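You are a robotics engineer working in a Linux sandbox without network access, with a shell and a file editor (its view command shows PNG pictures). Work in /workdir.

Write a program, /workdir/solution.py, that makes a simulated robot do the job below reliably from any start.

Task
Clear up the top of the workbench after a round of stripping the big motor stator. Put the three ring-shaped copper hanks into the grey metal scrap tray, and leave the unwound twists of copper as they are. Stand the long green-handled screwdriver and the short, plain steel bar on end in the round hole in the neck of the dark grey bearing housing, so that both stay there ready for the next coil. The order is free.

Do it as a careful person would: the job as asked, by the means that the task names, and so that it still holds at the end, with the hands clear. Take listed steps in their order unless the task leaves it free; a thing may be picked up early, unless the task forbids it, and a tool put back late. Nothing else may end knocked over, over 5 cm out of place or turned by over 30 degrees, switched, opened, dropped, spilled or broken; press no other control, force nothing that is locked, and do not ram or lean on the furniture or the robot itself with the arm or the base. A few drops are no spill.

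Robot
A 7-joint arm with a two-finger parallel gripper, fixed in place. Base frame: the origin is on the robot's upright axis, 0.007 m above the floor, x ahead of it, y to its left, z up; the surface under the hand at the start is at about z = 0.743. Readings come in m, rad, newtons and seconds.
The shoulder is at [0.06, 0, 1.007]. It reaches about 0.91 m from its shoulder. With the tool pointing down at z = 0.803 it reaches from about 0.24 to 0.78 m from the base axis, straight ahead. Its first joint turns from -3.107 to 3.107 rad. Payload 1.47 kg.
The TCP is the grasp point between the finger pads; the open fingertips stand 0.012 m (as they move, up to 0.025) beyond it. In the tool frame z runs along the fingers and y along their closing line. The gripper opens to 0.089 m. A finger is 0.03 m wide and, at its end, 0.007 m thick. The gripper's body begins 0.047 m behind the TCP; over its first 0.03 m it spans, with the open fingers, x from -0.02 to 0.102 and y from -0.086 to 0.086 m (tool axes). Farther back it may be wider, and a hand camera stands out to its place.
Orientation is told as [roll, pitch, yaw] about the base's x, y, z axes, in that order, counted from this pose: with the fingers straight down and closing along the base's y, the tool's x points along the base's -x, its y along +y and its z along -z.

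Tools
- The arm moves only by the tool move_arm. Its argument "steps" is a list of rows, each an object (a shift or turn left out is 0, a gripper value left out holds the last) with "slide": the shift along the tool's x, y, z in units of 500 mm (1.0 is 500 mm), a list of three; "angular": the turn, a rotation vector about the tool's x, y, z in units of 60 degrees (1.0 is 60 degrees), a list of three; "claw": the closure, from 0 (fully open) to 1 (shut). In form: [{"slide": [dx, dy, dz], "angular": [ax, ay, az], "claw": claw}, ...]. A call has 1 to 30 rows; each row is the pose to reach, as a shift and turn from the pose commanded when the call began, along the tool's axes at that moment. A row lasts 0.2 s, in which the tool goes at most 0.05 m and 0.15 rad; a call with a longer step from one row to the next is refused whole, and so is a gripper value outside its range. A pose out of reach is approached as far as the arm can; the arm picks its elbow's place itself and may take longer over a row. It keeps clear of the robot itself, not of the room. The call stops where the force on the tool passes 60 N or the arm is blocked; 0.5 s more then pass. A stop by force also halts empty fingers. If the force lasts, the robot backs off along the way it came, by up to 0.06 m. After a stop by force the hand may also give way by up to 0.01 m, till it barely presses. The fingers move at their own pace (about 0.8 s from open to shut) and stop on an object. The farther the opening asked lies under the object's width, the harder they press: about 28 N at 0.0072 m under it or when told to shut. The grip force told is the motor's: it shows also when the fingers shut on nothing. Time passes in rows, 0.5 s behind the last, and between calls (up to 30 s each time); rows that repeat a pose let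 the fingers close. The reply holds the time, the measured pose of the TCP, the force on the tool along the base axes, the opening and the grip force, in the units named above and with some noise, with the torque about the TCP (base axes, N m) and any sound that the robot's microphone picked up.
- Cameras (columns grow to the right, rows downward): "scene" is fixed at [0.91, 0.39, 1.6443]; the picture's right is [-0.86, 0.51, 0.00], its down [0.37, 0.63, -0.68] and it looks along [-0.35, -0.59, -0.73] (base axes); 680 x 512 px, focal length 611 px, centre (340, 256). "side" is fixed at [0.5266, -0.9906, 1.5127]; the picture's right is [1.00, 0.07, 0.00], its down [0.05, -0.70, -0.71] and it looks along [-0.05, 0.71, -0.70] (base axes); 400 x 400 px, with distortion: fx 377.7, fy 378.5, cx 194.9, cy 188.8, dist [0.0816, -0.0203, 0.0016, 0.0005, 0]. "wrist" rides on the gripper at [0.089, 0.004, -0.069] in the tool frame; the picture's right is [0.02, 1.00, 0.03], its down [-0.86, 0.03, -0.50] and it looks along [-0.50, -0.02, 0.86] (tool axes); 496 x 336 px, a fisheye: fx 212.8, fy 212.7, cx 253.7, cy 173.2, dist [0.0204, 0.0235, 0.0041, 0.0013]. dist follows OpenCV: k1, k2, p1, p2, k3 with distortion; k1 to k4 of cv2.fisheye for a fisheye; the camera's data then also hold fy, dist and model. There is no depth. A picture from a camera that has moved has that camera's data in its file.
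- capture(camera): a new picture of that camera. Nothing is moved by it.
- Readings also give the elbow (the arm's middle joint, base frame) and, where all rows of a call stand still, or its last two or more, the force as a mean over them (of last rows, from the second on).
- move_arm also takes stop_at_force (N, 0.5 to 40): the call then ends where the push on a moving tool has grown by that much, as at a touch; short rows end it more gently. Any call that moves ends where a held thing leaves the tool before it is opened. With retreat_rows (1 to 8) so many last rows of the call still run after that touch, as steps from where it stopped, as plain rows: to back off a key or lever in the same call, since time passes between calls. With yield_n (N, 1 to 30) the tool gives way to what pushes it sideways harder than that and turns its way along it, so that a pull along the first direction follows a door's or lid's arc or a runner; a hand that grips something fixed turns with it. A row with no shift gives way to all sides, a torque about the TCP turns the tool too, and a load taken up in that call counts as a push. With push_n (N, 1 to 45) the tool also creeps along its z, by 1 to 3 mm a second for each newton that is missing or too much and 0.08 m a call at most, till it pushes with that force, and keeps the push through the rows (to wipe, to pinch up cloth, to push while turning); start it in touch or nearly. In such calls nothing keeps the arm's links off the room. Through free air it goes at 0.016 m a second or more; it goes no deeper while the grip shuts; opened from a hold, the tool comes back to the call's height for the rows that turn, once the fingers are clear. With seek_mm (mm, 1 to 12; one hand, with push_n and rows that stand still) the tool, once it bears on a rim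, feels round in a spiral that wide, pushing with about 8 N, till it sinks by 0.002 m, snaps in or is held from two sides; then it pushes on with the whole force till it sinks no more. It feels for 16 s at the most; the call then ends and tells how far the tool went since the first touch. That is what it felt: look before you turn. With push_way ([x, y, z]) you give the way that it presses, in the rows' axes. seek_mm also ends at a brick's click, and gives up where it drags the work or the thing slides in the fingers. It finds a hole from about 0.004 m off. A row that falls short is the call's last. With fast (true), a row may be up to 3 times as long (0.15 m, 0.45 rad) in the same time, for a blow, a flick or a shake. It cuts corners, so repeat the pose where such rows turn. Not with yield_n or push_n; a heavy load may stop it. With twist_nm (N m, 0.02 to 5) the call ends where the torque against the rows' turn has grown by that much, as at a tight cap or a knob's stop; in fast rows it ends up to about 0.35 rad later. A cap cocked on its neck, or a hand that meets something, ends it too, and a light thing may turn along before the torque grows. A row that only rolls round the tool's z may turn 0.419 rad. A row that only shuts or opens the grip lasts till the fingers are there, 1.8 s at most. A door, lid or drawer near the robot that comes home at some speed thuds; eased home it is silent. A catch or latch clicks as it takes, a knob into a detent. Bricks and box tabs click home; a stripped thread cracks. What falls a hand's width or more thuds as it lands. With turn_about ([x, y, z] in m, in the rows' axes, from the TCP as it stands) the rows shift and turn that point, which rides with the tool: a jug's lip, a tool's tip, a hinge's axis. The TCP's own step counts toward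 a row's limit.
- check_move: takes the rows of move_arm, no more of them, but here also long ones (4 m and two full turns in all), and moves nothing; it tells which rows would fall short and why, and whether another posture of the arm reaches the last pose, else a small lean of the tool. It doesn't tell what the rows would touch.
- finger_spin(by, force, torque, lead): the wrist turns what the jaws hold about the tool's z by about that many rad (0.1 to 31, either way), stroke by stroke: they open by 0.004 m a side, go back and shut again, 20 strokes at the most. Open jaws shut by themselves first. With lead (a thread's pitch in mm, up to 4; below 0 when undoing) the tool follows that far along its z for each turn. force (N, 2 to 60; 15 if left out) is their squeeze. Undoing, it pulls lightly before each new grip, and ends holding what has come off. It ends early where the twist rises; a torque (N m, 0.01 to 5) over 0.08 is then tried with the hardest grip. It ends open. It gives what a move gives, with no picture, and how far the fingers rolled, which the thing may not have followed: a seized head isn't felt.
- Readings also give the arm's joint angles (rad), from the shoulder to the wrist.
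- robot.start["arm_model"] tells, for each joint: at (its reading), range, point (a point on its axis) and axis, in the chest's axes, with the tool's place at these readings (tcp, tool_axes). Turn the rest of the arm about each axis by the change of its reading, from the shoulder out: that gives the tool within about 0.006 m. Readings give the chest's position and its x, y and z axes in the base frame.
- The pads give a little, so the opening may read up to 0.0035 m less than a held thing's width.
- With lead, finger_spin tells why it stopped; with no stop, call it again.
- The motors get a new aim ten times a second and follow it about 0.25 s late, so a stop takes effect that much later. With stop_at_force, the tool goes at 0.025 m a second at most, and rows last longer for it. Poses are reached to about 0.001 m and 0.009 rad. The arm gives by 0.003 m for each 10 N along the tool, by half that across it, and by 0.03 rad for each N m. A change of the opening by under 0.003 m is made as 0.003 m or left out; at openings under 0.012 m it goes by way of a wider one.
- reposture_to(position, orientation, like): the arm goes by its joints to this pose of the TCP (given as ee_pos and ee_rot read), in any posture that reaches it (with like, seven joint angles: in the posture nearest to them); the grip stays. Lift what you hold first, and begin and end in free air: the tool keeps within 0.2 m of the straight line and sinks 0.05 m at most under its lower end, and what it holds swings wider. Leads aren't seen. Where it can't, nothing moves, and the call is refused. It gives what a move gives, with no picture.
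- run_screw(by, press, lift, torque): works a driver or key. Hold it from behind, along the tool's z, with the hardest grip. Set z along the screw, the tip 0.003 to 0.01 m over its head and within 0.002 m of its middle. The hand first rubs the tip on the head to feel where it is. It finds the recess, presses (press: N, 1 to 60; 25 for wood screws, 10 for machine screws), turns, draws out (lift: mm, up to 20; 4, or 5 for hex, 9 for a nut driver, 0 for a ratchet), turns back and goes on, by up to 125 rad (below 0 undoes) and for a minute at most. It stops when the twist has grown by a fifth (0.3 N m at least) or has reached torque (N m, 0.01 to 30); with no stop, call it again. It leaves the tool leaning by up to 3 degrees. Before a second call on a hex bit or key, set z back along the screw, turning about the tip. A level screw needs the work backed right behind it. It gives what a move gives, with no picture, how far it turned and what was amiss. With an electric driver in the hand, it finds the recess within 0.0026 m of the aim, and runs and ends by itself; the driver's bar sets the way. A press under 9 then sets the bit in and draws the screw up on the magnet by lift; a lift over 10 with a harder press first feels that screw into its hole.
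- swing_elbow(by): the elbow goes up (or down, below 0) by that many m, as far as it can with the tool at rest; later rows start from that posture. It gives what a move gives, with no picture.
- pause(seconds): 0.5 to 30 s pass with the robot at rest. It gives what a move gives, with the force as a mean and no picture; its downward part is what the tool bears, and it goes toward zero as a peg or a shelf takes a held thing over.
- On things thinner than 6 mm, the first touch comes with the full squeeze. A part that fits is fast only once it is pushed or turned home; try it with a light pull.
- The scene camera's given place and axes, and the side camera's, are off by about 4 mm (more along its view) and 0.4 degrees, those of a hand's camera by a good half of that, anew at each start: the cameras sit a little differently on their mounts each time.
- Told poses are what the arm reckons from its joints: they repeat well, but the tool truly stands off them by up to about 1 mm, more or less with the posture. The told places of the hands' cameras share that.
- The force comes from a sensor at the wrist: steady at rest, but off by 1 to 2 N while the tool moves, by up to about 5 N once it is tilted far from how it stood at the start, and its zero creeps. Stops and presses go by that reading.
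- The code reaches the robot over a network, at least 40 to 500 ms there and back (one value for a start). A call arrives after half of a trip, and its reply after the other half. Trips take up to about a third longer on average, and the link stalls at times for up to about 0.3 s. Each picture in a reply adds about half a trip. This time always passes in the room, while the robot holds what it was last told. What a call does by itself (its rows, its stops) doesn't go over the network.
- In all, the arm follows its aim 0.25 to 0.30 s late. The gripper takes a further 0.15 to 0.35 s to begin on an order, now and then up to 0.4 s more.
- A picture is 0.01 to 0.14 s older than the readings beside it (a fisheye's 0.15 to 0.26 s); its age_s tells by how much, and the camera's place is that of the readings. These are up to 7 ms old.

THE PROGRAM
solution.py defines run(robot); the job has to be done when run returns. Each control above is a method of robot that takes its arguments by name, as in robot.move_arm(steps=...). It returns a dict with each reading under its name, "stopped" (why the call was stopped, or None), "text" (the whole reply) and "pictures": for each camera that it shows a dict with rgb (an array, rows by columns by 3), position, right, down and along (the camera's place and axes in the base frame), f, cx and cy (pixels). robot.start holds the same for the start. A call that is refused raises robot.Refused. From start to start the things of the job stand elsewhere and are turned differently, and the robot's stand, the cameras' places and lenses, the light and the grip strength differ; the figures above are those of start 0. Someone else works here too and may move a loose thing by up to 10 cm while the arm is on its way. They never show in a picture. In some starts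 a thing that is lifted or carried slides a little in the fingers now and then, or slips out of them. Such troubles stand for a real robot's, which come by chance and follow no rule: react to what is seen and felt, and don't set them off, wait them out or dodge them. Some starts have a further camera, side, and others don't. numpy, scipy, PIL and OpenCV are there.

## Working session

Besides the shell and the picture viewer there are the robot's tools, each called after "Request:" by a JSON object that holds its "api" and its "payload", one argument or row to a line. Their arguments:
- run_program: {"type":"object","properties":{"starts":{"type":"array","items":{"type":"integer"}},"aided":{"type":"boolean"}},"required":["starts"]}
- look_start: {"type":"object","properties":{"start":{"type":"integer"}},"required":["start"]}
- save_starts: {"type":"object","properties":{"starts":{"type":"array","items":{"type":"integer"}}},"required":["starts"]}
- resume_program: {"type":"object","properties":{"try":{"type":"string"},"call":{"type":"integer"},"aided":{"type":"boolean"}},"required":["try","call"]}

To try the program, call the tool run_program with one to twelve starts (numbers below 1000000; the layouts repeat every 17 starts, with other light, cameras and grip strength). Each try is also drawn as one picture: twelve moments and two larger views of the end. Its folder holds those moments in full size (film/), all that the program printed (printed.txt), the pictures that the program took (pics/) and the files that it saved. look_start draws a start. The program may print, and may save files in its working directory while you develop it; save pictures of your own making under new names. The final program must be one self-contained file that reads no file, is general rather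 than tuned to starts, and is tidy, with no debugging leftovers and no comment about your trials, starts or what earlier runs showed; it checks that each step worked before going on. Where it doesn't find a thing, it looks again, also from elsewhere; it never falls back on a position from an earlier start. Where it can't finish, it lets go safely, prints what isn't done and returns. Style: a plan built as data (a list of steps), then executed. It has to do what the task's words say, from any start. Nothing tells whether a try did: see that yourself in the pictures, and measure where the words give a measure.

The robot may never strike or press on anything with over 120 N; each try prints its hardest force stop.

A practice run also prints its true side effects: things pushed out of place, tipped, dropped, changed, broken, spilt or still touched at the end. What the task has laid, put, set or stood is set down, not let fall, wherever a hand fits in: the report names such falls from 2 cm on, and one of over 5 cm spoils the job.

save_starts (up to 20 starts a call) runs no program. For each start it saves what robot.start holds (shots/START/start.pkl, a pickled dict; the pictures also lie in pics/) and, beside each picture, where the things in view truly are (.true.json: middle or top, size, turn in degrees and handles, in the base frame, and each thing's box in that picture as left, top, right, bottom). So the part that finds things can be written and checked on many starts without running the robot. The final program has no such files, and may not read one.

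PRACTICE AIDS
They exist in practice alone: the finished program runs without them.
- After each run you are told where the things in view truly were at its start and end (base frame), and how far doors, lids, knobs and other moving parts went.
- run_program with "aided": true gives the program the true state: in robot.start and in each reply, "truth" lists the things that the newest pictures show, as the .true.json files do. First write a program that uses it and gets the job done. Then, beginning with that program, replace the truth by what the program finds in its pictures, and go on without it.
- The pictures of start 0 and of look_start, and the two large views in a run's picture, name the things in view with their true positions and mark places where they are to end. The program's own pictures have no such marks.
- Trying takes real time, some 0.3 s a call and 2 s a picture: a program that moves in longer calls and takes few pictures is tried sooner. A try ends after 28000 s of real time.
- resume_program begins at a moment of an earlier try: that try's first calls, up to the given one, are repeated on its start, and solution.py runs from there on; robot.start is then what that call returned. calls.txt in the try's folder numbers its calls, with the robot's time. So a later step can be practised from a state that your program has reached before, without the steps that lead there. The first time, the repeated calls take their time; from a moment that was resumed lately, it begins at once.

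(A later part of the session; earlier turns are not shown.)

Request:
{"api": "run_program", "payload": {
  "starts": [1054,1055,1056,1057,1058,1059,1060,1061,1062,1063,1064,1065]
}}

```text
start 1054: the program ran to its end; ended at 419 s after 188 calls; force stops 0; side effects: none; picture: runs/076_start1054/film.png
truly, at the start (base frame, m): tied copper hank middle [0.621, -0.184, 0.755], turned -58.0 degrees; copper scrap tray top [0.831, -0.033, 0.746], turned -132.0 degrees; tied copper hank middle [0.513, -0.286, 0.755], turned -143.0 degrees; tied copper hank middle [0.572, -0.39, 0.755], turned -118.0 degrees; flat screwdriver middle [0.509, -0.519, 0.755], turned 22.0 degrees; bearing housing bore top [0.417, -0.431, 0.758], turned -132.0 degrees; steel bar middle [0.662, -0.358, 0.748], turned -54.0 degrees
truly, at the end (base frame, m): tied copper hank middle [0.842, 0.028, 0.758], turned -16.0 degrees; copper scrap tray top [0.831, -0.033, 0.746], turned -132.0 degrees; tied copper hank middle [0.739, -0.056, 0.758], turned 47.0 degrees; tied copper hank middle [0.823, -0.121, 0.758], turned -130.0 degrees; flat screwdriver middle [0.383, -0.467, 0.894], turned 46.0 degrees; steel bar middle [0.408, -0.418, 0.849], turned -89.0 degrees; bearing housing middle [0.417, -0.431, 0.779], turned -132.0 degrees; half drawn copper coil middle [0.736, -0.499, 0.779]; pulled copper coil middle [0.765, -0.306, 0.752]; press lever middle [0.242, -0.605, 0.922], turned to -0.0 degrees (shut 0.0, open 100.0); 21 mm shim ring middle [0.491, -0.615, 0.745], turned -161.0 degrees; rubber sealing ring middle [0.388, -0.623, 0.745], turned -132.0 degrees
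truly, parts that move: press lever turns from 0 (shut) to 100 (open) degrees: -0 at the start, -0 to -0 on the way, -0 at the end; press ram slides from 0 (shut) to 38 (open) mm: -0 at the start, -0 to -0 on the way, -0 at the end
All done.

start 1055: the program ran to its end; ended at 406 s after 189 calls; force stops 0; side effects: none; picture: runs/076_start1055/film.png
truly, at the start (base frame, m): tied copper hank middle [0.584, 0.31, 0.753], turned 12.0 degrees; copper scrap tray top [0.64, 0.548, 0.746], turned -90.0 degrees; tied copper hank middle [0.547, 0.183, 0.753], turned -97.0 degrees; tied copper hank middle [0.689, 0.083, 0.753], turned -87.0 degrees; flat screwdriver middle [0.723, -0.029, 0.755], turned 63.0 degrees; steel bar middle [0.729, 0.193, 0.749], turned -12.0 degrees; press lever middle [0.58, -0.271, 0.922], turned to -0.0 degrees (shut 0.0, open 100.0); bearing housing middle [0.595, -0.029, 0.779], turned -88.0 degrees
truly, at the end (base frame, m): tied copper hank middle [0.591, 0.578, 0.757], turned 56.0 degrees; copper scrap tray top [0.64, 0.548, 0.746], turned -90.0 degrees; tied copper hank middle [0.591, 0.461, 0.757], turned -117.0 degrees; tied copper hank middle [0.691, 0.458, 0.757], turned -123.0 degrees; flat screwdriver middle [0.593, -0.078, 0.894], turned 87.0 degrees; steel bar middle [0.61, -0.026, 0.849], turned 102.0 degrees; bearing housing middle [0.595, -0.029, 0.779], turned -88.0 degrees; half drawn copper coil middle [0.879, 0.137, 0.779]; pulled copper coil middle [0.772, 0.301, 0.752]; press lever middle [0.58, -0.271, 0.922], turned to -0.0 degrees (shut 0.0, open 100.0); 21 mm shim ring middle [0.763, -0.125, 0.745], turned -59.0 degrees; rubber sealing ring middle [0.701, -0.187, 0.745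], turned -90.0 degrees; burnt copper coil middle [0.989, 0.339, 1.002]; burnt copper coil middle [0.959, 0.383, 0.966]
truly, parts that move: press lever turns from 0 (shut) to 100 (open) degrees: -0 at the start, -0 to -0 on the way, -0 at the end; press ram slides from 0 (shut) to 38 (open) mm: -0 at the start, -0 to -0 on the way, -0 at the end
the motor stator found: the motor stator wasn't seen clearly
All done.

start 1056: the program ran to its end; ended at 401 s after 185 calls; force stops 0; side effects: none; picture: runs/076_start1056/film.png
truly, at the start (base frame, m): tied copper hank middle [0.674, -0.293, 0.754], turned -68.0 degrees; copper scrap tray top [0.858, -0.129, 0.745], turned -137.0 degrees; tied copper hank middle [0.553, -0.388, 0.754], turned -153.0 degrees; tied copper hank middle [0.576, -0.509, 0.754], turned -130.0 degrees; flat screwdriver middle [0.517, -0.613, 0.755], turned 17.0 degrees; bearing housing bore top [0.424, -0.507, 0.759], turned -135.0 degrees; steel bar middle [0.684, -0.463, 0.748], turned -59.0 degrees; bearing housing middle [0.424, -0.507, 0.779], turned -135.0 degrees; press lever middle [0.243, -0.671, 0.922], turned to -0.0 degrees (shut 0.0, open 100.0)
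truly, at the end (base frame, m): tied copper hank middle [0.846, -0.061, 0.756], turned 9.0 degrees; copper scrap tray top [0.858, -0.129, 0.745], turned -137.0 degrees; tied copper hank middle [0.756, -0.145, 0.756], turned 13.0 degrees; tied copper hank middle [0.825, -0.229, 0.756], turned 165.0 degrees; flat screwdriver middle [0.387, -0.538, 0.895], turned 37.0 degrees; steel bar middle [0.435, -0.518, 0.849], turned 131.0 degrees; bearing housing middle [0.424, -0.507, 0.779], turned -135.0 degrees; press lever middle [0.243, -0.671, 0.922], turned to -0.0 degrees (shut 0.0, open 100.0); pulled copper coil middle [0.792, -0.42, 0.752]; half drawn copper coil middle [0.746, -0.61, 0.779]; rubber sealing ring middle [0.388, -0.702, 0.745], turned -137.0 degrees; bolt and nut middle [0.31, -0.681, 0.762], turned 45.0 degrees
truly, parts that move: press lever turns from 0 (shut) to 100 (open) degrees: -0 at the start, -0 to -0 on the way, -0 at the end; press ram slides from 0 (shut) to 38 (open) mm: -0 at the start, -0 to -0 on the way, -0 at the end
All done.

start 1057: the program ran to its end; ended at 481 s after 219 calls; force stops 0; side effects: none; picture: runs/076_start1057/film.png
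truly, at the start (base frame, m): tied copper hank middle [0.609, 0.384, 0.755], turned -176.0 degrees; copper scrap tray top [0.598, 0.646, 0.747], turned -86.0 degrees; tied copper hank middle [0.585, 0.251, 0.755], turned -89.0 degrees; tied copper hank middle [0.718, 0.211, 0.755], turned -95.0 degrees; flat screwdriver middle [0.747, 0.071, 0.756], turned 70.0 degrees; steel bar middle [0.747, 0.3, 0.75], turned -8.0 degrees; bearing housing middle [0.618, 0.085, 0.781], turned -84.0 degrees
truly, at the end (base frame, m): tied copper hank middle [0.524, 0.649, 0.773], turned -120.0 degrees; copper scrap tray top [0.598, 0.646, 0.747], turned -86.0 degrees; tied copper hank middle [0.543, 0.622, 0.758], turned 62.0 degrees; tied copper hank middle [0.627, 0.549, 0.758], turned -175.0 degrees; flat screwdriver middle [0.615, 0.037, 0.896], turned 86.0 degrees; steel bar middle [0.633, 0.09, 0.851], turned 23.0 degrees; bearing housing middle [0.618, 0.084, 0.781], turned -84.0 degrees; press lever middle [0.629, -0.174, 0.924], turned to -0.0 degrees (shut 0.0, open 100.0); 21 mm shim ring middle [0.774, -0.004, 0.746], turned -118.0 degrees; half drawn copper coil middle [0.9, 0.253, 0.78]; pulled copper coil middle [0.782, 0.41, 0.753]; rubber sealing ring middle [0.743, -0.082, 0.747], turned -85.0 degrees; bolt and nut middle [0.679, -0.129, 0.753], turned -113.0 degrees; bolt and nut middle [0.717, -0.135, 0.752], turned -108.0 degrees
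truly, parts that move: press lever turns from 0 (shut) to 100 (open) degrees: -0 at the start, -0 to -0 on the way, -0 at the end; press ram slides from 0 (shut) to 38 (open) mm: -0 at the start, -0 to -0 on the way, -0 at the end
the screwdriver standing in the housing: it has left the fingers
the screwdriver standing in the housing: the screwdriver isn't where it was
All done.

start 1058: the program ran to its end; ended at 437 s after 201 calls; force stops 0; side effects: none; picture: runs/076_start1058/film.png
truly, at the start (base frame, m): tied copper hank middle [0.275, 0.626, 0.752], turned 33.0 degrees; copper scrap tray top [0.125, 0.826, 0.744], turned -50.0 degrees; tied copper hank middle [0.305, 0.488, 0.752], turned 115.0 degrees; tied copper hank middle [0.446, 0.515, 0.752], turned -47.0 degrees; flat screwdriver middle [0.561, 0.439, 0.753], turned 103.0 degrees; steel bar middle [0.423, 0.613, 0.747], turned 28.0 degrees
truly, at the end (base frame, m): tied copper hank middle [0.186, 0.757, 0.755], turned -138.0 degrees; copper scrap tray top [0.125, 0.826, 0.744], turned -50.0 degrees; tied copper hank middle [0.085, 0.79, 0.755], turned -83.0 degrees; tied copper hank middle [0.074, 0.785, 0.776], turned 99.0 degrees; flat screwdriver middle [0.496, 0.317, 0.893], turned 133.0 degrees; steel bar middle [0.472, 0.362, 0.848], turned -144.0 degrees; bearing housing middle [0.462, 0.351, 0.778], turned -40.0 degrees; half drawn copper coil middle [0.573, 0.666, 0.777]; pulled copper coil middle [0.386, 0.722, 0.75]; 21 mm shim ring middle [0.631, 0.397, 0.743], turned -11.0 degrees; press lever middle [0.608, 0.161, 0.921], turned to -0.0 degrees (shut 0.0, open 100.0); burnt copper coil middle [0.527, 0.892, 1.001]; rubber sealing ring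 middle [0.646, 0.304, 0.744], turned -50.0 degrees; burnt copper coil middle [0.476, 0.905, 0.965]; burnt copper coil middle [0.6, 0.869, 0.988]; motor stator middle [0.569, 0.878, 0.95], turned -21.0 degrees
truly, parts that move: press lever turns from 0 (shut) to 100 (open) degrees: -0 at the start, -0 to -0 on the way, -0 at the end; press ram slides from 0 (shut) to 38 (open) mm: -0 at the start, -0 to -0 on the way, -0 at the end
3 of 3 hanks in the tray: the hank isn't where it was
All done.

start 1059: the program ran to its end; ended at 424 s after 193 calls; force stops 0; side effects: none; picture: runs/076_start1059/film.png
truly, at the start (base frame, m): tied copper hank middle [0.549, 0.37, 0.77], turned -15.0 degrees; copper scrap tray top [0.544, 0.64, 0.761], turned -90.0 degrees; tied copper hank middle [0.542, 0.217, 0.77], turned -84.0 degrees; tied copper hank middle [0.65, 0.185, 0.77], turned -91.0 degrees; flat screwdriver middle [0.683, 0.05, 0.77], turned 68.0 degrees; steel bar middle [0.681, 0.279, 0.764], turned -11.0 degrees
truly, at the end (base frame, m): tied copper hank middle [0.605, 0.573, 0.773], turned -86.0 degrees; copper scrap tray top [0.544, 0.64, 0.761], turned -90.0 degrees; tied copper hank middle [0.503, 0.67, 0.773], turned 23.0 degrees; tied copper hank middle [0.487, 0.558, 0.773], turned 61.0 degrees; flat screwdriver middle [0.546, 0.005, 0.909], turned 87.0 degrees; steel bar middle [0.564, 0.059, 0.864], turned 107.0 degrees; bearing housing middle [0.55, 0.053, 0.794], turned -98.0 degrees; pulled copper coil middle [0.72, 0.387, 0.767]; half drawn copper coil middle [0.831, 0.227, 0.794]; press lever middle [0.544, -0.189, 0.937], turned to -0.0 degrees (shut 0.0, open 100.0); 21 mm shim ring middle [0.73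, -0.028, 0.76], turned -74.0 degrees; hex nut middle [0.724, -0.068, 0.767], turned -86.0 degrees; rubber sealing ring middle [0.663, -0.102, 0.76], turned -89.0 degrees
truly, parts that move: press lever turns from 0 (shut) to 100 (open) degrees: -0 at the start, -0 to -0 on the way, -0 at the end; press ram slides from 0 (shut) to 38 (open) mm: -0 at the start, -0 to -0 on the way, -0 at the end
All done.

start 1060: the program ran to its end; ended at 493 s after 211 calls; force stops 0; side effects: none; picture: runs/076_start1060/film.png
truly, at the start (base frame, m): tied copper hank middle [0.198, 0.637, 0.769], turned -144.0 degrees; copper scrap tray top [0.036, 0.822, 0.76], turned -42.0 degrees; tied copper hank middle [0.288, 0.499, 0.769], turned -49.0 degrees; tied copper hank middle [0.403, 0.555, 0.769], turned -33.0 degrees; flat screwdriver middle [0.526, 0.489, 0.769], turned 115.0 degrees; bearing housing bore top [0.434, 0.397, 0.773], turned -53.0 degrees; steel bar middle [0.36, 0.651, 0.763], turned 36.0 degrees; press lever middle [0.605, 0.228, 0.937], turned to -0.0 degrees (shut 0.0, open 100.0); press ram middle [0.665, 0.15, 0.859], slid to -0.0 (shut 0.0, open 0.038); bearing housing middle [0.434, 0.397, 0.794], turned -53.0 degrees
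truly, at the end (base frame, m): tied copper hank middle [-0.007, 0.793, 0.772], turned -77.0 degrees; copper scrap tray top [0.037, 0.821, 0.76], turned -42.0 degrees; tied copper hank middle [0.089, 0.746, 0.772], turned -99.0 degrees; tied copper hank middle [0.14, 0.771, 0.789], turned 60.0 degrees; flat screwdriver middle [0.465, 0.36, 0.909], turned 132.0 degrees; bearing housing bore top [0.434, 0.397, 0.773], turned -53.0 degrees; steel bar middle [0.445, 0.408, 0.864], turned 128.0 degrees; bearing housing middle [0.434, 0.397, 0.794], turned -53.0 degrees; press lever middle [0.605, 0.228, 0.937], turned to -0.0 degrees (shut 0.0, open 100.0); pulled copper coil middle [0.309, 0.754, 0.766]; half drawn copper coil middle [0.502, 0.724, 0.793]; rubber sealing ring middle [0.623, 0.375, 0.759], turned -42.0 degrees; 21 mm shim ring middle [0.656, 0.479, 0.759], turned 15.0 degrees; hex nut middle [0.659, 0.458, 0.762], turned -31.0 degrees
truly, parts that move: press lever turns from 0 (shut) to 100 (open) degrees: -0 at the start, -0 to -0 on the way, -0 at the end; press ram slides from 0 (shut) to 38 (open) mm: -0 at the start, -0 to -0 on the way, -0 at the end
1 of 3 hanks in the tray: it has left the fingers
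All done.

start 1061: the program ran to its end; ended at 496 s after 201 calls; force stops 0; side effects: none; picture: runs/076_start1061/film.png
truly, at the start (base frame, m): tied copper hank middle [0.24, 0.411, 0.763], turned 174.0 degrees; copper scrap tray top [0.276, 0.658, 0.755], turned -84.0 degrees; tied copper hank middle [0.259, 0.269, 0.763], turned -82.0 degrees; tied copper hank middle [0.391, 0.228, 0.763], turned -93.0 degrees; flat screwdriver middle [0.421, 0.093, 0.765], turned 70.0 degrees; bearing housing bore top [0.285, 0.094, 0.768], turned -103.0 degrees; steel bar middle [0.404, 0.315, 0.758], turned -6.0 degrees; half drawn copper coil middle [0.558, 0.275, 0.789]; bearing housing middle [0.285, 0.094, 0.789], turned -103.0 degrees; 21 mm shim ring middle [0.506, -0.002, 0.754], turned -123.0 degrees; rubber sealing ring middle [0.423, -0.051, 0.756], turned -114.0 degrees; press lever middle [0.305, -0.163, 0.932], turned to -0.0 degrees (shut 0.0, open 100.0); burnt copper coil middle [0.716, 0.384, 0.95]; burnt copper coil middle [0.694, 0.428, 0.999]; hex bolt middle [0.523, -0.08, 0.758], turned 61.0 degrees; pulled copper coil middle [0.434, 0.426, 0.762]
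truly, at the end (base frame, m): tied copper hank middle [0.32, 0.645, 0.766], turned 156.0 degrees; copper scrap tray top [0.276, 0.658, 0.755], turned -84.0 degrees; tied copper hank middle [0.223, 0.737, 0.766], turned 36.0 degrees; tied copper hank middle [0.243, 0.561, 0.766], turned -173.0 degrees; flat screwdriver middle [0.305, 0.05, 0.904], turned 115.0 degrees; steel bar middle [0.27, 0.095, 0.859], turned 176.0 degrees; half drawn copper coil middle [0.558, 0.275, 0.789]; pulled copper coil middle [0.434, 0.426, 0.762]; bearing housing middle [0.285, 0.094, 0.789], turned -103.0 degrees; burnt copper coil middle [0.646, 0.488, 1.012]; burnt copper coil middle [0.611, 0.528, 0.976]; burnt copper coil middle [0.694, 0.428, 0.999]; motor stator middle [0.673, 0.454, 0.962], turned -55.0 degrees; burnt copper coil middle [0.716, 0.384, 0.95]; burnt copper coil middle [0.597, 0.556, 0.914]; burnt copper coil middle [0.597, 0.547, 0.876]
truly, parts that move: press lever turns from 0 (shut) to 100 (open) degrees: -0 at the start, -0 to -0 on the way, -0 at the end; press ram slides from 0 (shut) to 38 (open) mm: -0 at the start, -0 to -0 on the way, -0 at the end
2 of 3 hanks in the tray: it has left the fingers
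All done.

start 1062: the program ran to its end; ended at 573 s after 231 calls; force stops 0; side effects: none; picture: runs/076_start1062/film.png
truly, at the start (base frame, m): tied copper hank middle [0.57, 0.306, 0.757], turned -178.0 degrees; copper scrap tray top [0.617, 0.548, 0.748], turned -89.0 degrees; tied copper hank middle [0.533, 0.172, 0.757], turned -91.0 degrees; tied copper hank middle [0.673, 0.105, 0.757], turned -98.0 degrees; flat screwdriver middle [0.716, -0.027, 0.757], turned 65.0 degrees; steel bar middle [0.717, 0.196, 0.751], turned -11.0 degrees; press lever middle [0.58, -0.273, 0.925], turned to -0.0 degrees (shut 0.0, open 100.0); bearing housing middle [0.574, -0.025, 0.782], turned -99.0 degrees; press ram middle [0.564, -0.37, 0.847], slid to -0.0 (shut 0.0, open 0.038)
truly, at the end (base frame, m): tied copper hank middle [0.668, 0.516, 0.76], turned 60.0 degrees; copper scrap tray top [0.617, 0.548, 0.748], turned -89.0 degrees; tied copper hank middle [0.566, 0.463, 0.76], turned -89.0 degrees; tied copper hank middle [0.572, 0.626, 0.76], turned -126.0 degrees; flat screwdriver middle [0.569, -0.074, 0.897], turned 85.0 degrees; bearing housing bore top [0.575, -0.026, 0.761], turned -99.0 degrees; steel bar middle [0.59, -0.022, 0.852], turned 10.0 degrees; bearing housing middle [0.575, -0.026, 0.782], turned -99.0 degrees; pulled copper coil middle [0.756, 0.304, 0.754]; half drawn copper coil middle [0.867, 0.144, 0.781]; press lever middle [0.58, -0.273, 0.925], turned to -0.0 degrees (shut 0.0, open 100.0); burnt copper coil middle [0.972, 0.349, 1.005]; rubber sealing ring middle [0.699, -0.185, 0.748], turned -89.0 degrees; hex nut middle [0.78, -0.147, 0.75], turned -45.0 degrees; burnt copper coil middle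 [0.941, 0.391, 0.969]
truly, parts that move: press lever turns from 0 (shut) to 100 (open) degrees: -0 at the start, -0 to -0 on the way, -0 at the end; press ram slides from 0 (shut) to 38 (open) mm: -0 at the start, -0 to -0 on the way, -0 at the end
the bench felt: the hank isn't where it was
the motor stator found: the motor stator wasn't seen clearly
2 of 3 hanks in the tray: it has left the fingers
2 of 3 hanks in the tray: it has left the fingers
All done.

start 1063: the program ran to its end; ended at 414 s after 183 calls; force stops 0; side effects: none; picture: runs/076_start1063/film.png
truly, at the start (base frame, m): tied copper hank middle [0.553, 0.242, 0.768], turned -175.0 degrees; copper scrap tray top [0.561, 0.492, 0.759], turned -93.0 degrees; tied copper hank middle [0.518, 0.086, 0.768], turned -106.0 degrees; tied copper hank middle [0.628, 0.041, 0.768], turned -90.0 degrees; flat screwdriver middle [0.655, -0.098, 0.768], turned 66.0 degrees; bearing housing bore top [0.526, -0.083, 0.772], turned -80.0 degrees; steel bar middle [0.671, 0.132, 0.762], turned -15.0 degrees
truly, at the end (base frame, m): tied copper hank middle [0.5, 0.417, 0.771], turned -124.0 degrees; copper scrap tray top [0.561, 0.492, 0.759], turned -93.0 degrees; tied copper hank middle [0.521, 0.561, 0.771], turned -5.0 degrees; tied copper hank middle [0.617, 0.445, 0.771], turned -62.0 degrees; flat screwdriver middle [0.512, -0.129, 0.908], turned 75.0 degrees; steel bar middle [0.541, -0.083, 0.863], turned -79.0 degrees; bearing housing middle [0.526, -0.084, 0.793], turned -80.0 degrees; pulled copper coil middle [0.718, 0.238, 0.765]; half drawn copper coil middle [0.818, 0.07, 0.792]; press lever middle [0.503, -0.326, 0.936], turned to -0.0 degrees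 (shut 0.0, open 100.0); 21 mm shim ring middle [0.688, -0.215, 0.758], turned -112.0 degrees; rubber sealing ring middle [0.628, -0.246, 0.759], turned -93.0 degrees
truly, parts that move: press lever turns from 0 (shut) to 100 (open) degrees: -0 at the start, -0 to -0 on the way, -0 at the end; press ram slides from 0 (shut) to 38 (open) mm: -0 at the start, -0 to -0 on the way, -0 at the end
All done.

start 1064: the program ran to its end; ended at 495 s after 216 calls; force stops 0; side effects: none; picture: runs/076_start1064/film.png
truly, at the start (base frame, m): tied copper hank middle [0.712, 0.296, 0.756], turned 14.0 degrees; copper scrap tray top [0.689, 0.541, 0.748], turned -91.0 degrees; tied copper hank middle [0.68, 0.159, 0.756], turned -78.0 degrees; tied copper hank middle [0.783, 0.083, 0.756], turned -77.0 degrees; flat screwdriver middle [0.813, -0.048, 0.757], turned 67.0 degrees; bearing housing bore top [0.674, -0.04, 0.761], turned -92.0 degrees; steel bar middle [0.824, 0.184, 0.751], turned -13.0 degrees
truly, at the end (base frame, m): tied copper hank middle [0.716, 0.445, 0.759], turned -55.0 degrees; copper scrap tray top [0.689, 0.542, 0.748], turned -91.0 degrees; tied copper hank middle [0.615, 0.469, 0.759], turned 54.0 degrees; tied copper hank middle [0.626, 0.58, 0.759], turned 52.0 degrees; flat screwdriver middle [0.675, -0.088, 0.896], turned 91.0 degrees; bearing housing bore top [0.674, -0.04, 0.761], turned -92.0 degrees; steel bar middle [0.665, -0.013, 0.844], turned -90.0 degrees; bearing housing middle [0.674, -0.04, 0.781], turned -92.0 degrees; pulled copper coil middle [0.868, 0.29, 0.754]; half drawn copper coil middle [0.972, 0.126, 0.781]; press lever middle [0.668, -0.279, 0.924], turned to -0.0 degrees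 (shut 0.0, open 100.0); rubber sealing ring middle [0.79, -0.196, 0.747], turned -91.0 degrees; bolt and nut middle [0.721, -0.238, 0.763], turned 60.0 degrees; 21 mm shim ring middle [0.888, -0.166, 0.747], turned -48.0 degrees
truly, parts that move: press lever turns from 0 (shut) to 100 (open) degrees: -0 at the start, -0 to -0 on the way, -0 at the end; press ram slides from 0 (shut) to 38 (open) mm: -0 at the start, -0 to -0 on the way, -0 at the end
2 of 3 hanks in the tray: it has left the fingers
the screwdriver standing in the housing: the screwdriver isn't where it was
All done.

start 1065: the program ran to its end; ended at 411 s after 188 calls; force stops 0; side effects: none; picture: runs/076_start1065/film.png
truly, at the start (base frame, m): tied copper hank middle [0.704, 0.267, 0.754], turned -18.0 degrees; copper scrap tray top [0.704, 0.5, 0.745], turned -93.0 degrees; tied copper hank middle [0.665, 0.129, 0.754], turned -83.0 degrees; tied copper hank middle [0.779, 0.046, 0.754], turned -91.0 degrees; flat screwdriver middle [0.812, -0.082, 0.754], turned 61.0 degrees; steel bar middle [0.828, 0.14, 0.748], turned -15.0 degrees
truly, at the end (base frame, m): tied copper hank middle [0.646, 0.553, 0.757], turned 53.0 degrees; copper scrap tray top [0.704, 0.5, 0.745], turned -93.0 degrees; tied copper hank middle [0.634, 0.43, 0.757], turned 55.0 degrees; tied copper hank middle [0.754, 0.407, 0.757], turned -147.0 degrees; flat screwdriver middle [0.692, -0.125, 0.894], turned 97.0 degrees; steel bar middle [0.669, -0.076, 0.849], turned 130.0 degrees; bearing housing middle [0.685, -0.077, 0.779], turned -78.0 degrees; pulled copper coil middle [0.875, 0.245, 0.751]; press lever middle [0.659, -0.318, 0.922], turned to -0.0 degrees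 (shut 0.0, open 100.0); half drawn copper coil middle [0.975, 0.077, 0.778]; rubber sealing ring middle [0.784, -0.239, 0.745], turned -93.0 degrees; bolt and nut middle [0.719, -0.268, 0.751], turned -117.0 degrees; 21 mm shim ring middle [0.854, -0.206, 0.744], turned -87.0 degrees
truly, parts that move: press lever turns from 0 (shut) to 100 (open) degrees: -0 at the start, -0 to -0 on the way, -0 at the end; press ram slides from 0 (shut) to 38 (open) mm: -0 at the start, -0 to -0 on the way, -0 at the end
All done.
```

```bash
cd /workdir && cmp solution.py solution_v4.bak && wc -l solution.py && grep -n -i -E "open\(|truth|imwrite|\.save|pickle|debug|start [0-9]|trial|earlier" solution.py; ls runs | tail -14; ls runs/076_start1060
```

```text
1554 solution.py
1380:        """Find the tray again; a view that hides part of its rim doesn't overrule a slightly different earlier one."""
075_start1049
075_start1051
076_start1054
076_start1055
076_start1056
076_start1057
076_start1058
076_start1059
076_start1060
076_start1061
076_start1062
076_start1063
076_start1064
076_start1065
calls.txt
film
film.png
pics
printed.txt
solution.py
```

Request:
{"api": "run_program", "payload": {
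  "starts": [1066,1067,1068,1069,1070]
}}

```text
start 1066: the program ran to its end; ended at 435 s after 188 calls; force stops 0; side effects: none; picture: runs/077_start1066/film.png
truly, at the start (base frame, m): tied copper hank middle [0.612, -0.331, 0.768], turned -52.0 degrees; copper scrap tray top [0.808, -0.148, 0.758], turned -141.0 degrees; tied copper hank middle [0.471, -0.367, 0.768], turned -146.0 degrees; tied copper hank middle [0.512, -0.491, 0.768], turned -127.0 degrees; flat screwdriver middle [0.439, -0.601, 0.768], turned 17.0 degrees; bearing housing bore top [0.346, -0.502, 0.771], turned -137.0 degrees; steel bar middle [0.609, -0.468, 0.761], turned -63.0 degrees
truly, at the end (base frame, m): tied copper hank middle [0.807, -0.207, 0.771], turned -168.0 degrees; copper scrap tray top [0.808, -0.148, 0.758], turned -141.0 degrees; tied copper hank middle [0.702, -0.161, 0.771], turned 38.0 degrees; tied copper hank middle [0.829, -0.079, 0.771], turned -28.0 degrees; flat screwdriver middle [0.306, -0.527, 0.907], turned 30.0 degrees; bearing housing bore top [0.346, -0.502, 0.771], turned -137.0 degrees; steel bar middle [0.344, -0.487, 0.862], turned -86.0 degrees; pulled copper coil middle [0.72, -0.434, 0.764]; bearing housing middle [0.346, -0.502, 0.792], turned -137.0 degrees; half drawn copper coil middle [0.659, -0.619, 0.791]; burnt copper coil middle [0.901, -0.528, 0.979]; burnt copper coil middle [0.886, -0.578, 1.015]; copper scrap tray middle [0.808, -0.148, 0.785], turned -141.0 degrees; burnt copper coil middle [0.917, -0.501, 0.917]; burnt copper coil middle [0.91, -0.506, 0.879]; motor stator middle [0.871, -0.62, 0.965], turned -112.0 degrees
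truly, parts that move: press lever turns from 0 (shut) to 100 (open) degrees: -0 at the start, -0 to -0 on the way, -0 at the end; press ram slides from 0 (shut) to 38 (open) mm: -0 at the start, -0 to -0 on the way, -0 at the end
All done.

start 1067: the program ran to its end; ended at 428 s after 197 calls; force stops 0; side effects: none; picture: runs/077_start1067/film.png
truly, at the start (base frame, m): tied copper hank middle [0.577, -0.277, 0.752], turned -62.0 degrees; copper scrap tray top [0.8, -0.132, 0.744], turned -140.0 degrees; tied copper hank middle [0.465, -0.346, 0.752], turned -147.0 degrees; tied copper hank middle [0.487, -0.464, 0.752], turned -137.0 degrees; flat screwdriver middle [0.414, -0.569, 0.753], turned 14.0 degrees; bearing housing bore top [0.341, -0.46, 0.757], turned -132.0 degrees; steel bar middle [0.588, -0.43, 0.747], turned -62.0 degrees; bearing housing middle [0.341, -0.46, 0.777], turned -132.0 degrees; pulled copper coil middle [0.697, -0.393, 0.75]
truly, at the end (base frame, m): tied copper hank middle [0.802, -0.209, 0.755], turned -143.0 degrees; copper scrap tray top [0.8, -0.132, 0.744], turned -140.0 degrees; tied copper hank middle [0.808, -0.082, 0.755], turned -52.0 degrees; tied copper hank middle [0.7, -0.149, 0.755], turned 5.0 degrees; flat screwdriver middle [0.297, -0.479, 0.893], turned 25.0 degrees; steel bar middle [0.351, -0.472, 0.847], turned -126.0 degrees; bearing housing middle [0.341, -0.46, 0.777], turned -132.0 degrees; half drawn copper coil middle [0.642, -0.58, 0.777]; pulled copper coil middle [0.697, -0.393, 0.75]; press lever middle [0.137, -0.617, 0.92], turned to -0.0 degrees (shut 0.0, open 100.0); 21 mm shim ring middle [0.373, -0.676, 0.743], turned -161.0 degrees; rubber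 sealing ring middle [0.28, -0.655, 0.743], turned -140.0 degrees; bolt and nut middle [0.203, -0.63, 0.758], turned 43.0 degrees; bolt and nut middle [0.221, -0.664, 0.75], turned -161.0 degrees; burnt copper coil middle [0.867, -0.533, 1.001]; bolt and nut middle [0.235, -0.698, 0.77], turned -4.0 degrees
truly, parts that move: press lever turns from 0 (shut) to 100 (open) degrees: -0 at the start, -0 to -0 on the way, -0 at the end; press ram slides from 0 (shut) to 38 (open) mm: -0 at the start, -0 to -0 on the way, -0 at the end
2 of 3 hanks in the tray: the fingers didn't close on the hank
All done.

start 1068: the program ran to its end; ended at 412 s after 184 calls; force stops 0; side effects: none; picture: runs/077_start1068/film.png
truly, at the start (base frame, m): tied copper hank middle [0.152, 0.596, 0.768], turned 43.0 degrees; copper scrap tray top [-0.02, 0.776, 0.76], turned -41.0 degrees; tied copper hank middle [0.226, 0.482, 0.768], turned -28.0 degrees; tied copper hank middle [0.356, 0.522, 0.768], turned -47.0 degrees; flat screwdriver middle [0.477, 0.468, 0.769], turned 114.0 degrees; steel bar middle [0.309, 0.614, 0.762], turned 37.0 degrees; bearing housing middle [0.379, 0.372, 0.793], turned -32.0 degrees; press lever middle [0.565, 0.199, 0.936], turned to -0.0 degrees (shut 0.0, open 100.0); 21 mm shim ring middle [0.564, 0.414, 0.759], turned -35.0 degrees; half drawn copper coil middle [0.448, 0.692, 0.793]; rubber sealing ring middle [0.58, 0.346, 0.759], turned -41.0 degrees; pulled copper coil middle [0.255, 0.716, 0.766]
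truly, at the end (base frame, m): tied copper hank middle [-0.082, 0.788, 0.771], turned 76.0 degrees; copper scrap tray top [-0.02, 0.776, 0.76], turned -41.0 degrees; tied copper hank middle [0.006, 0.688, 0.771], turned 140.0 degrees; tied copper hank middle [0.055, 0.779, 0.771], turned -41.0 degrees; flat screwdriver middle [0.41, 0.336, 0.908], turned 131.0 degrees; steel bar middle [0.384, 0.387, 0.863], turned 165.0 degrees; bearing housing middle [0.379, 0.372, 0.793], turned -32.0 degrees; pulled copper coil middle [0.255, 0.716, 0.766]; half drawn copper coil middle [0.448, 0.692, 0.793]; press lever middle [0.565, 0.199, 0.936], turned to -0.0 degrees (shut 0.0, open 100.0); 21 mm shim ring middle [0.564, 0.414, 0.759], turned -35.0 degrees
truly, parts that move: press lever turns from 0 (shut) to 100 (open) degrees: -0 at the start, -0 to -0 on the way, -0 at the end; press ram slides from 0 (shut) to 38 (open) mm: -0 at the start, -0 to -0 on the way, -0 at the end
All done.

start 1069: the program ran to its end; ended at 468 s after 209 calls; force stops 0; side effects: none; picture: runs/077_start1069/film.png
truly, at the start (base frame, m): tied copper hank middle [0.67, 0.275, 0.752], turned 13.0 degrees; copper scrap tray top [0.71, 0.529, 0.744], turned -94.0 degrees; tied copper hank middle [0.643, 0.125, 0.752], turned -82.0 degrees; tied copper hank middle [0.768, 0.087, 0.752], turned -97.0 degrees; flat screwdriver middle [0.789, -0.055, 0.753], turned 59.0 degrees; steel bar middle [0.81, 0.166, 0.747], turned -16.0 degrees; press lever middle [0.63, -0.287, 0.921], turned to -0.0 degrees (shut 0.0, open 100.0); bearing housing middle [0.655, -0.044, 0.778], turned -77.0 degrees
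truly, at the end (base frame, m): tied copper hank middle [0.654, 0.53, 0.755], turned -149.0 degrees; copper scrap tray top [0.71, 0.529, 0.744], turned -94.0 degrees; tied copper hank middle [0.64, 0.424, 0.755], turned 53.0 degrees; tied copper hank middle [0.752, 0.411, 0.755], turned -156.0 degrees; flat screwdriver middle [0.662, -0.092, 0.893], turned 97.0 degrees; steel bar middle [0.639, -0.044, 0.848], turned 112.0 degrees; bearing housing middle [0.655, -0.045, 0.778], turned -77.0 degrees; press lever middle [0.63, -0.287, 0.921], turned to -0.0 degrees (shut 0.0, open 100.0); half drawn copper coil middle [0.955, 0.1, 0.777]; pulled copper coil middle [0.86, 0.271, 0.75]; rubber sealing ring middle [0.757, -0.211, 0.744], turned -94.0 degrees; bolt and nut middle [0.686, -0.249, 0.761], turned 57.0 degrees; 21 mm shim ring middle [0.839, -0.174, 0.743], turned -134.0 degrees; bolt and nut middle [0.722, -0.26, 0.749], turned -116.0 degrees
truly, parts that move: press lever turns from 0 (shut) to 100 (open) degrees: -0 at the start, -0 to -0 on the way, -0 at the end; press ram slides from 0 (shut) to 38 (open) mm: -0 at the start, -0 to -0 on the way, -0 at the end
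All done.

start 1070: the program ran to its end; ended at 428 s after 189 calls; force stops 0; side effects: none; picture: runs/077_start1070/film.png
truly, at the start (base frame, m): tied copper hank middle [0.588, -0.149, 0.761], turned -41.0 degrees; copper scrap tray top [0.771, 0.012, 0.753], turned -131.0 degrees; tied copper hank middle [0.469, -0.252, 0.761], turned -125.0 degrees; tied copper hank middle [0.521, -0.356, 0.761], turned -130.0 degrees; flat screwdriver middle [0.461, -0.481, 0.762], turned 25.0 degrees; bearing housing bore top [0.358, -0.398, 0.766], turned -118.0 degrees; steel bar middle [0.606, -0.315, 0.756], turned -53.0 degrees; bearing housing middle [0.358, -0.398, 0.787], turned -118.0 degrees; pulled copper coil middle [0.709, -0.262, 0.759]; half drawn copper coil middle [0.682, -0.455, 0.786]; 21 mm shim ring middle [0.408, -0.561, 0.752], turned -104.0 degrees; press lever middle [0.189, -0.569, 0.93], turned to -0.0 degrees (shut 0.0, open 100.0)
truly, at the end (base frame, m): tied copper hank middle [0.684, -0.003, 0.764], turned 19.0 degrees; copper scrap tray top [0.771, 0.012, 0.753], turned -131.0 degrees; tied copper hank middle [0.779, 0.082, 0.764], turned -42.0 degrees; tied copper hank middle [0.759, -0.087, 0.764], turned -104.0 degrees; flat screwdriver middle [0.321, -0.428, 0.902], turned 41.0 degrees; bearing housing bore top [0.358, -0.399, 0.766], turned -118.0 degrees; steel bar middle [0.37, -0.407, 0.857], turned -124.0 degrees; pulled copper coil middle [0.709, -0.262, 0.759]; bearing housing middle [0.358, -0.399, 0.787], turned -118.0 degrees; half drawn copper coil middle [0.682, -0.455, 0.786]; burnt copper coil middle [0.904, -0.322, 0.974]; burnt copper coil middle [0.898, -0.375, 1.01]; burnt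 copper coil middle [0.915, -0.293, 0.911]; copper scrap tray middle [0.771, 0.012, 0.779], turned -131.0 degrees; burnt copper coil middle [0.909, -0.299, 0.874]; motor stator middle [0.891, -0.418, 0.959], turned -102.0 degrees
truly, parts that move: press lever turns from 0 (shut) to 100 (open) degrees: -0 at the start, -0 to -0 on the way, -0 at the end; press ram slides from 0 (shut) to 38 (open) mm: -0 at the start, -0 to -0 on the way, -0 at the end
All done.
```

View /workdir/runs/077_start1069/film.png

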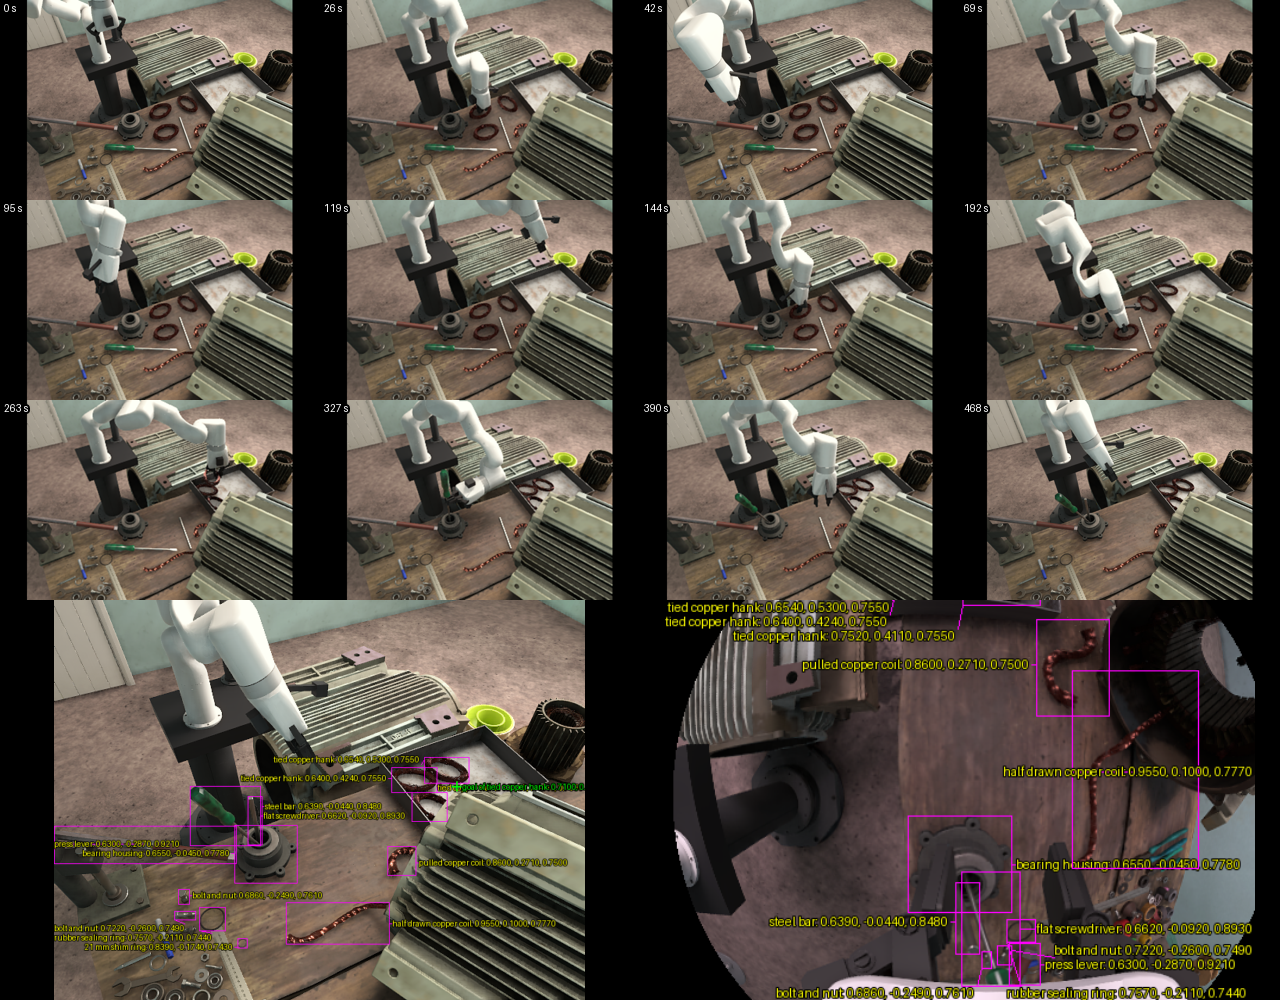

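View /workdir/runs/076_start1060/film.png

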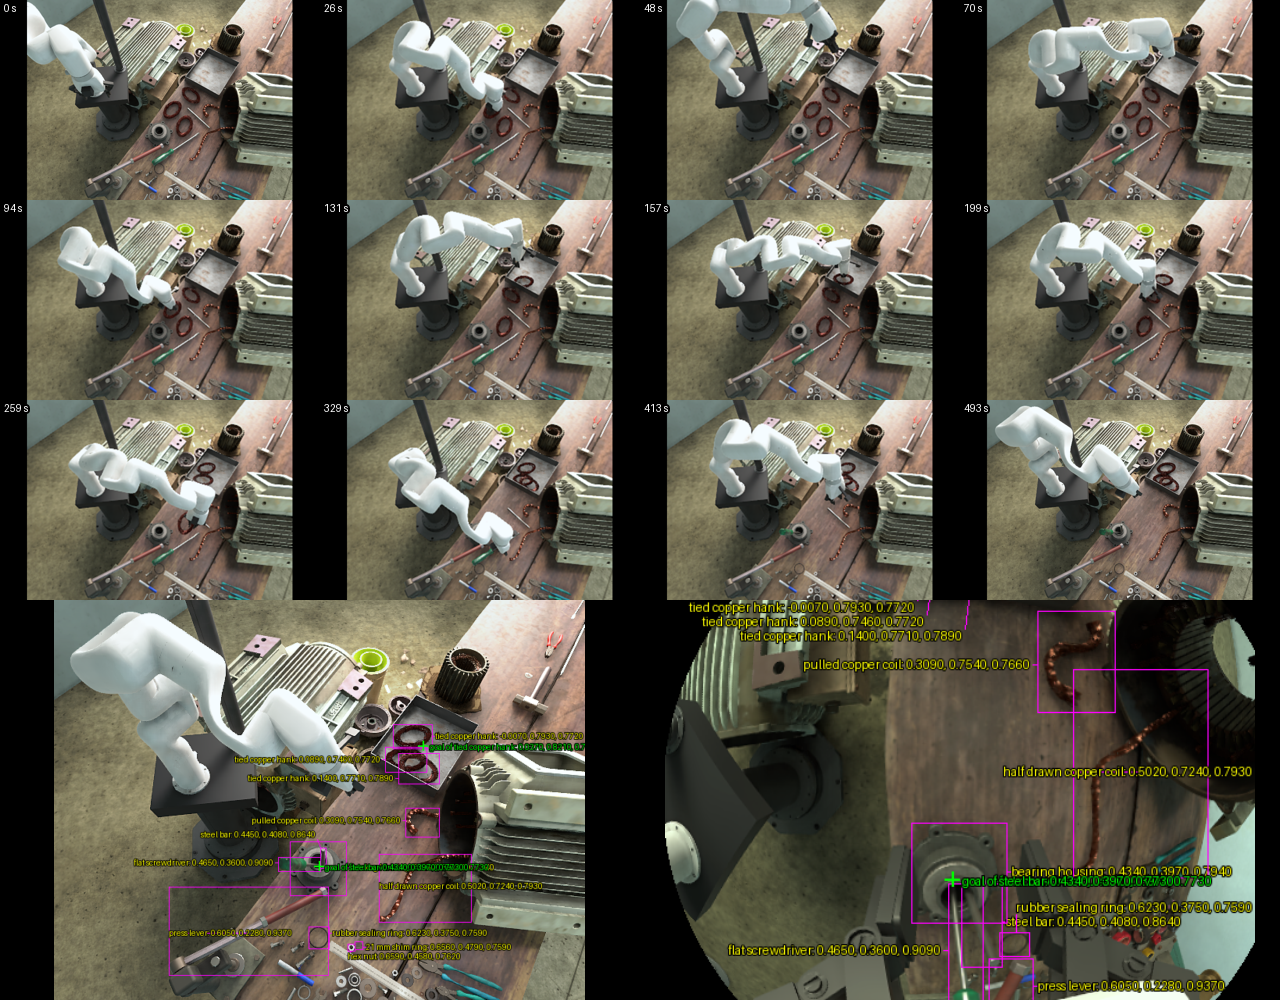

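View /workdir/runs/077_start1067/film.png

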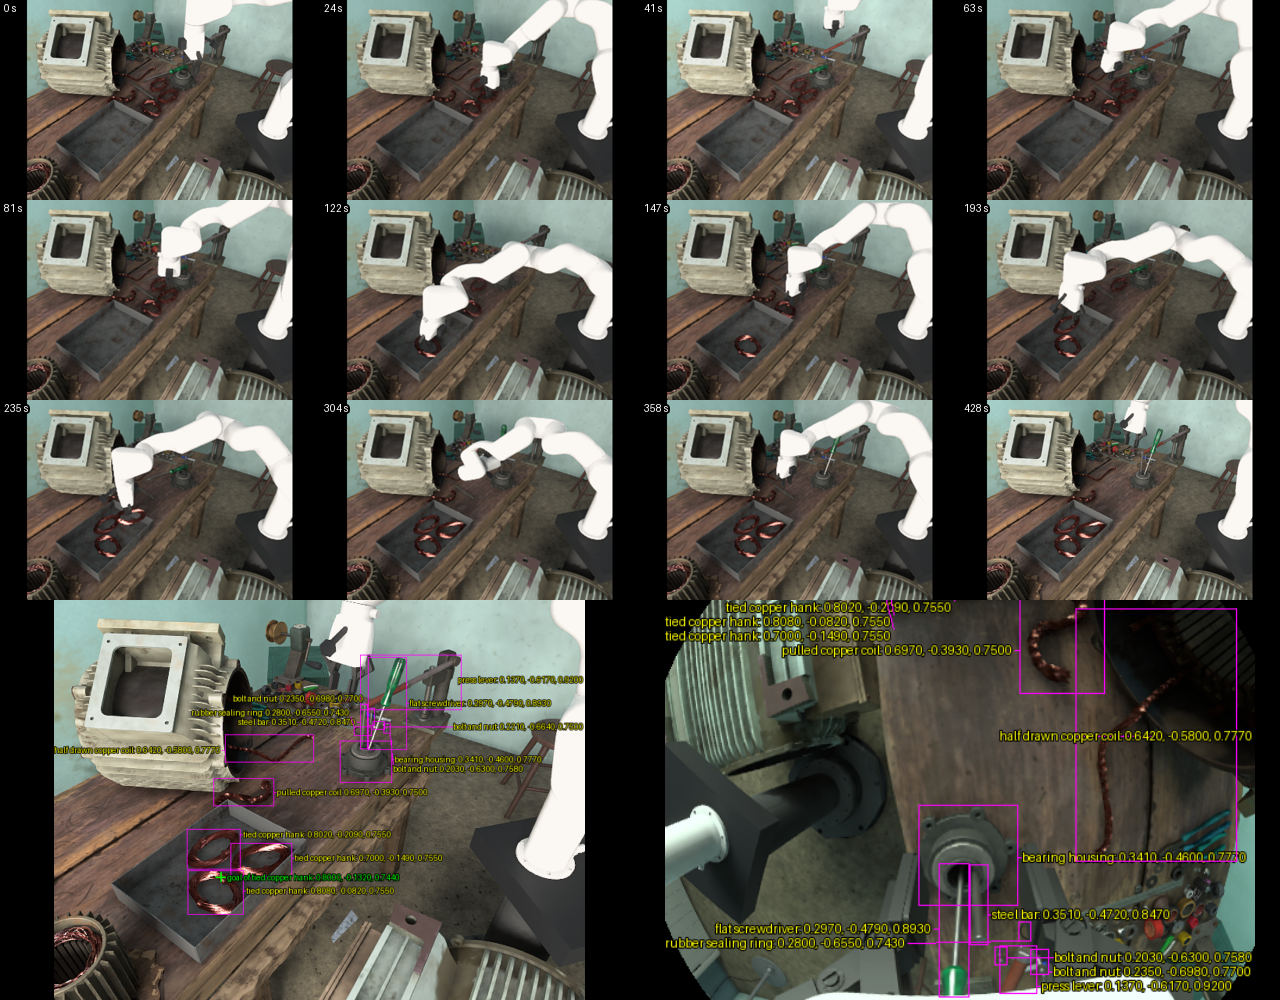

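```bash
cd /workdir && for d in runs/076_* runs/077_*; do echo "== $d"; cat $d/printed.txt; done
```

```text
== runs/076_start1054
All done.
== runs/076_start1055
the motor stator found: the motor stator wasn't seen clearly
All done.
== runs/076_start1056
All done.
== runs/076_start1057
the screwdriver standing in the housing: it has left the fingers
the screwdriver standing in the housing: the screwdriver isn't where it was
All done.
== runs/076_start1058
3 of 3 hanks in the tray: the hank isn't where it was
All done.
== runs/076_start1059
All done.
== runs/076_start1060
1 of 3 hanks in the tray: it has left the fingers
All done.
== runs/076_start1061
2 of 3 hanks in the tray: it has left the fingers
All done.
== runs/076_start1062
the bench felt: the hank isn't where it was
the motor stator found: the motor stator wasn't seen clearly
2 of 3 hanks in the tray: it has left the fingers
2 of 3 hanks in the tray: it has left the fingers
All done.
== runs/076_start1063
All done.
== runs/076_start1064
2 of 3 hanks in the tray: it has left the fingers
the screwdriver standing in the housing: the screwdriver isn't where it was
All done.
== runs/076_start1065
All done.
== runs/077_start1066
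All done.
== runs/077_start1067
2 of 3 hanks in the tray: the fingers didn't close on the hank
All done.
== runs/077_start1068
All done.
== runs/077_start1069
All done.
== runs/077_start1070
All done.
```

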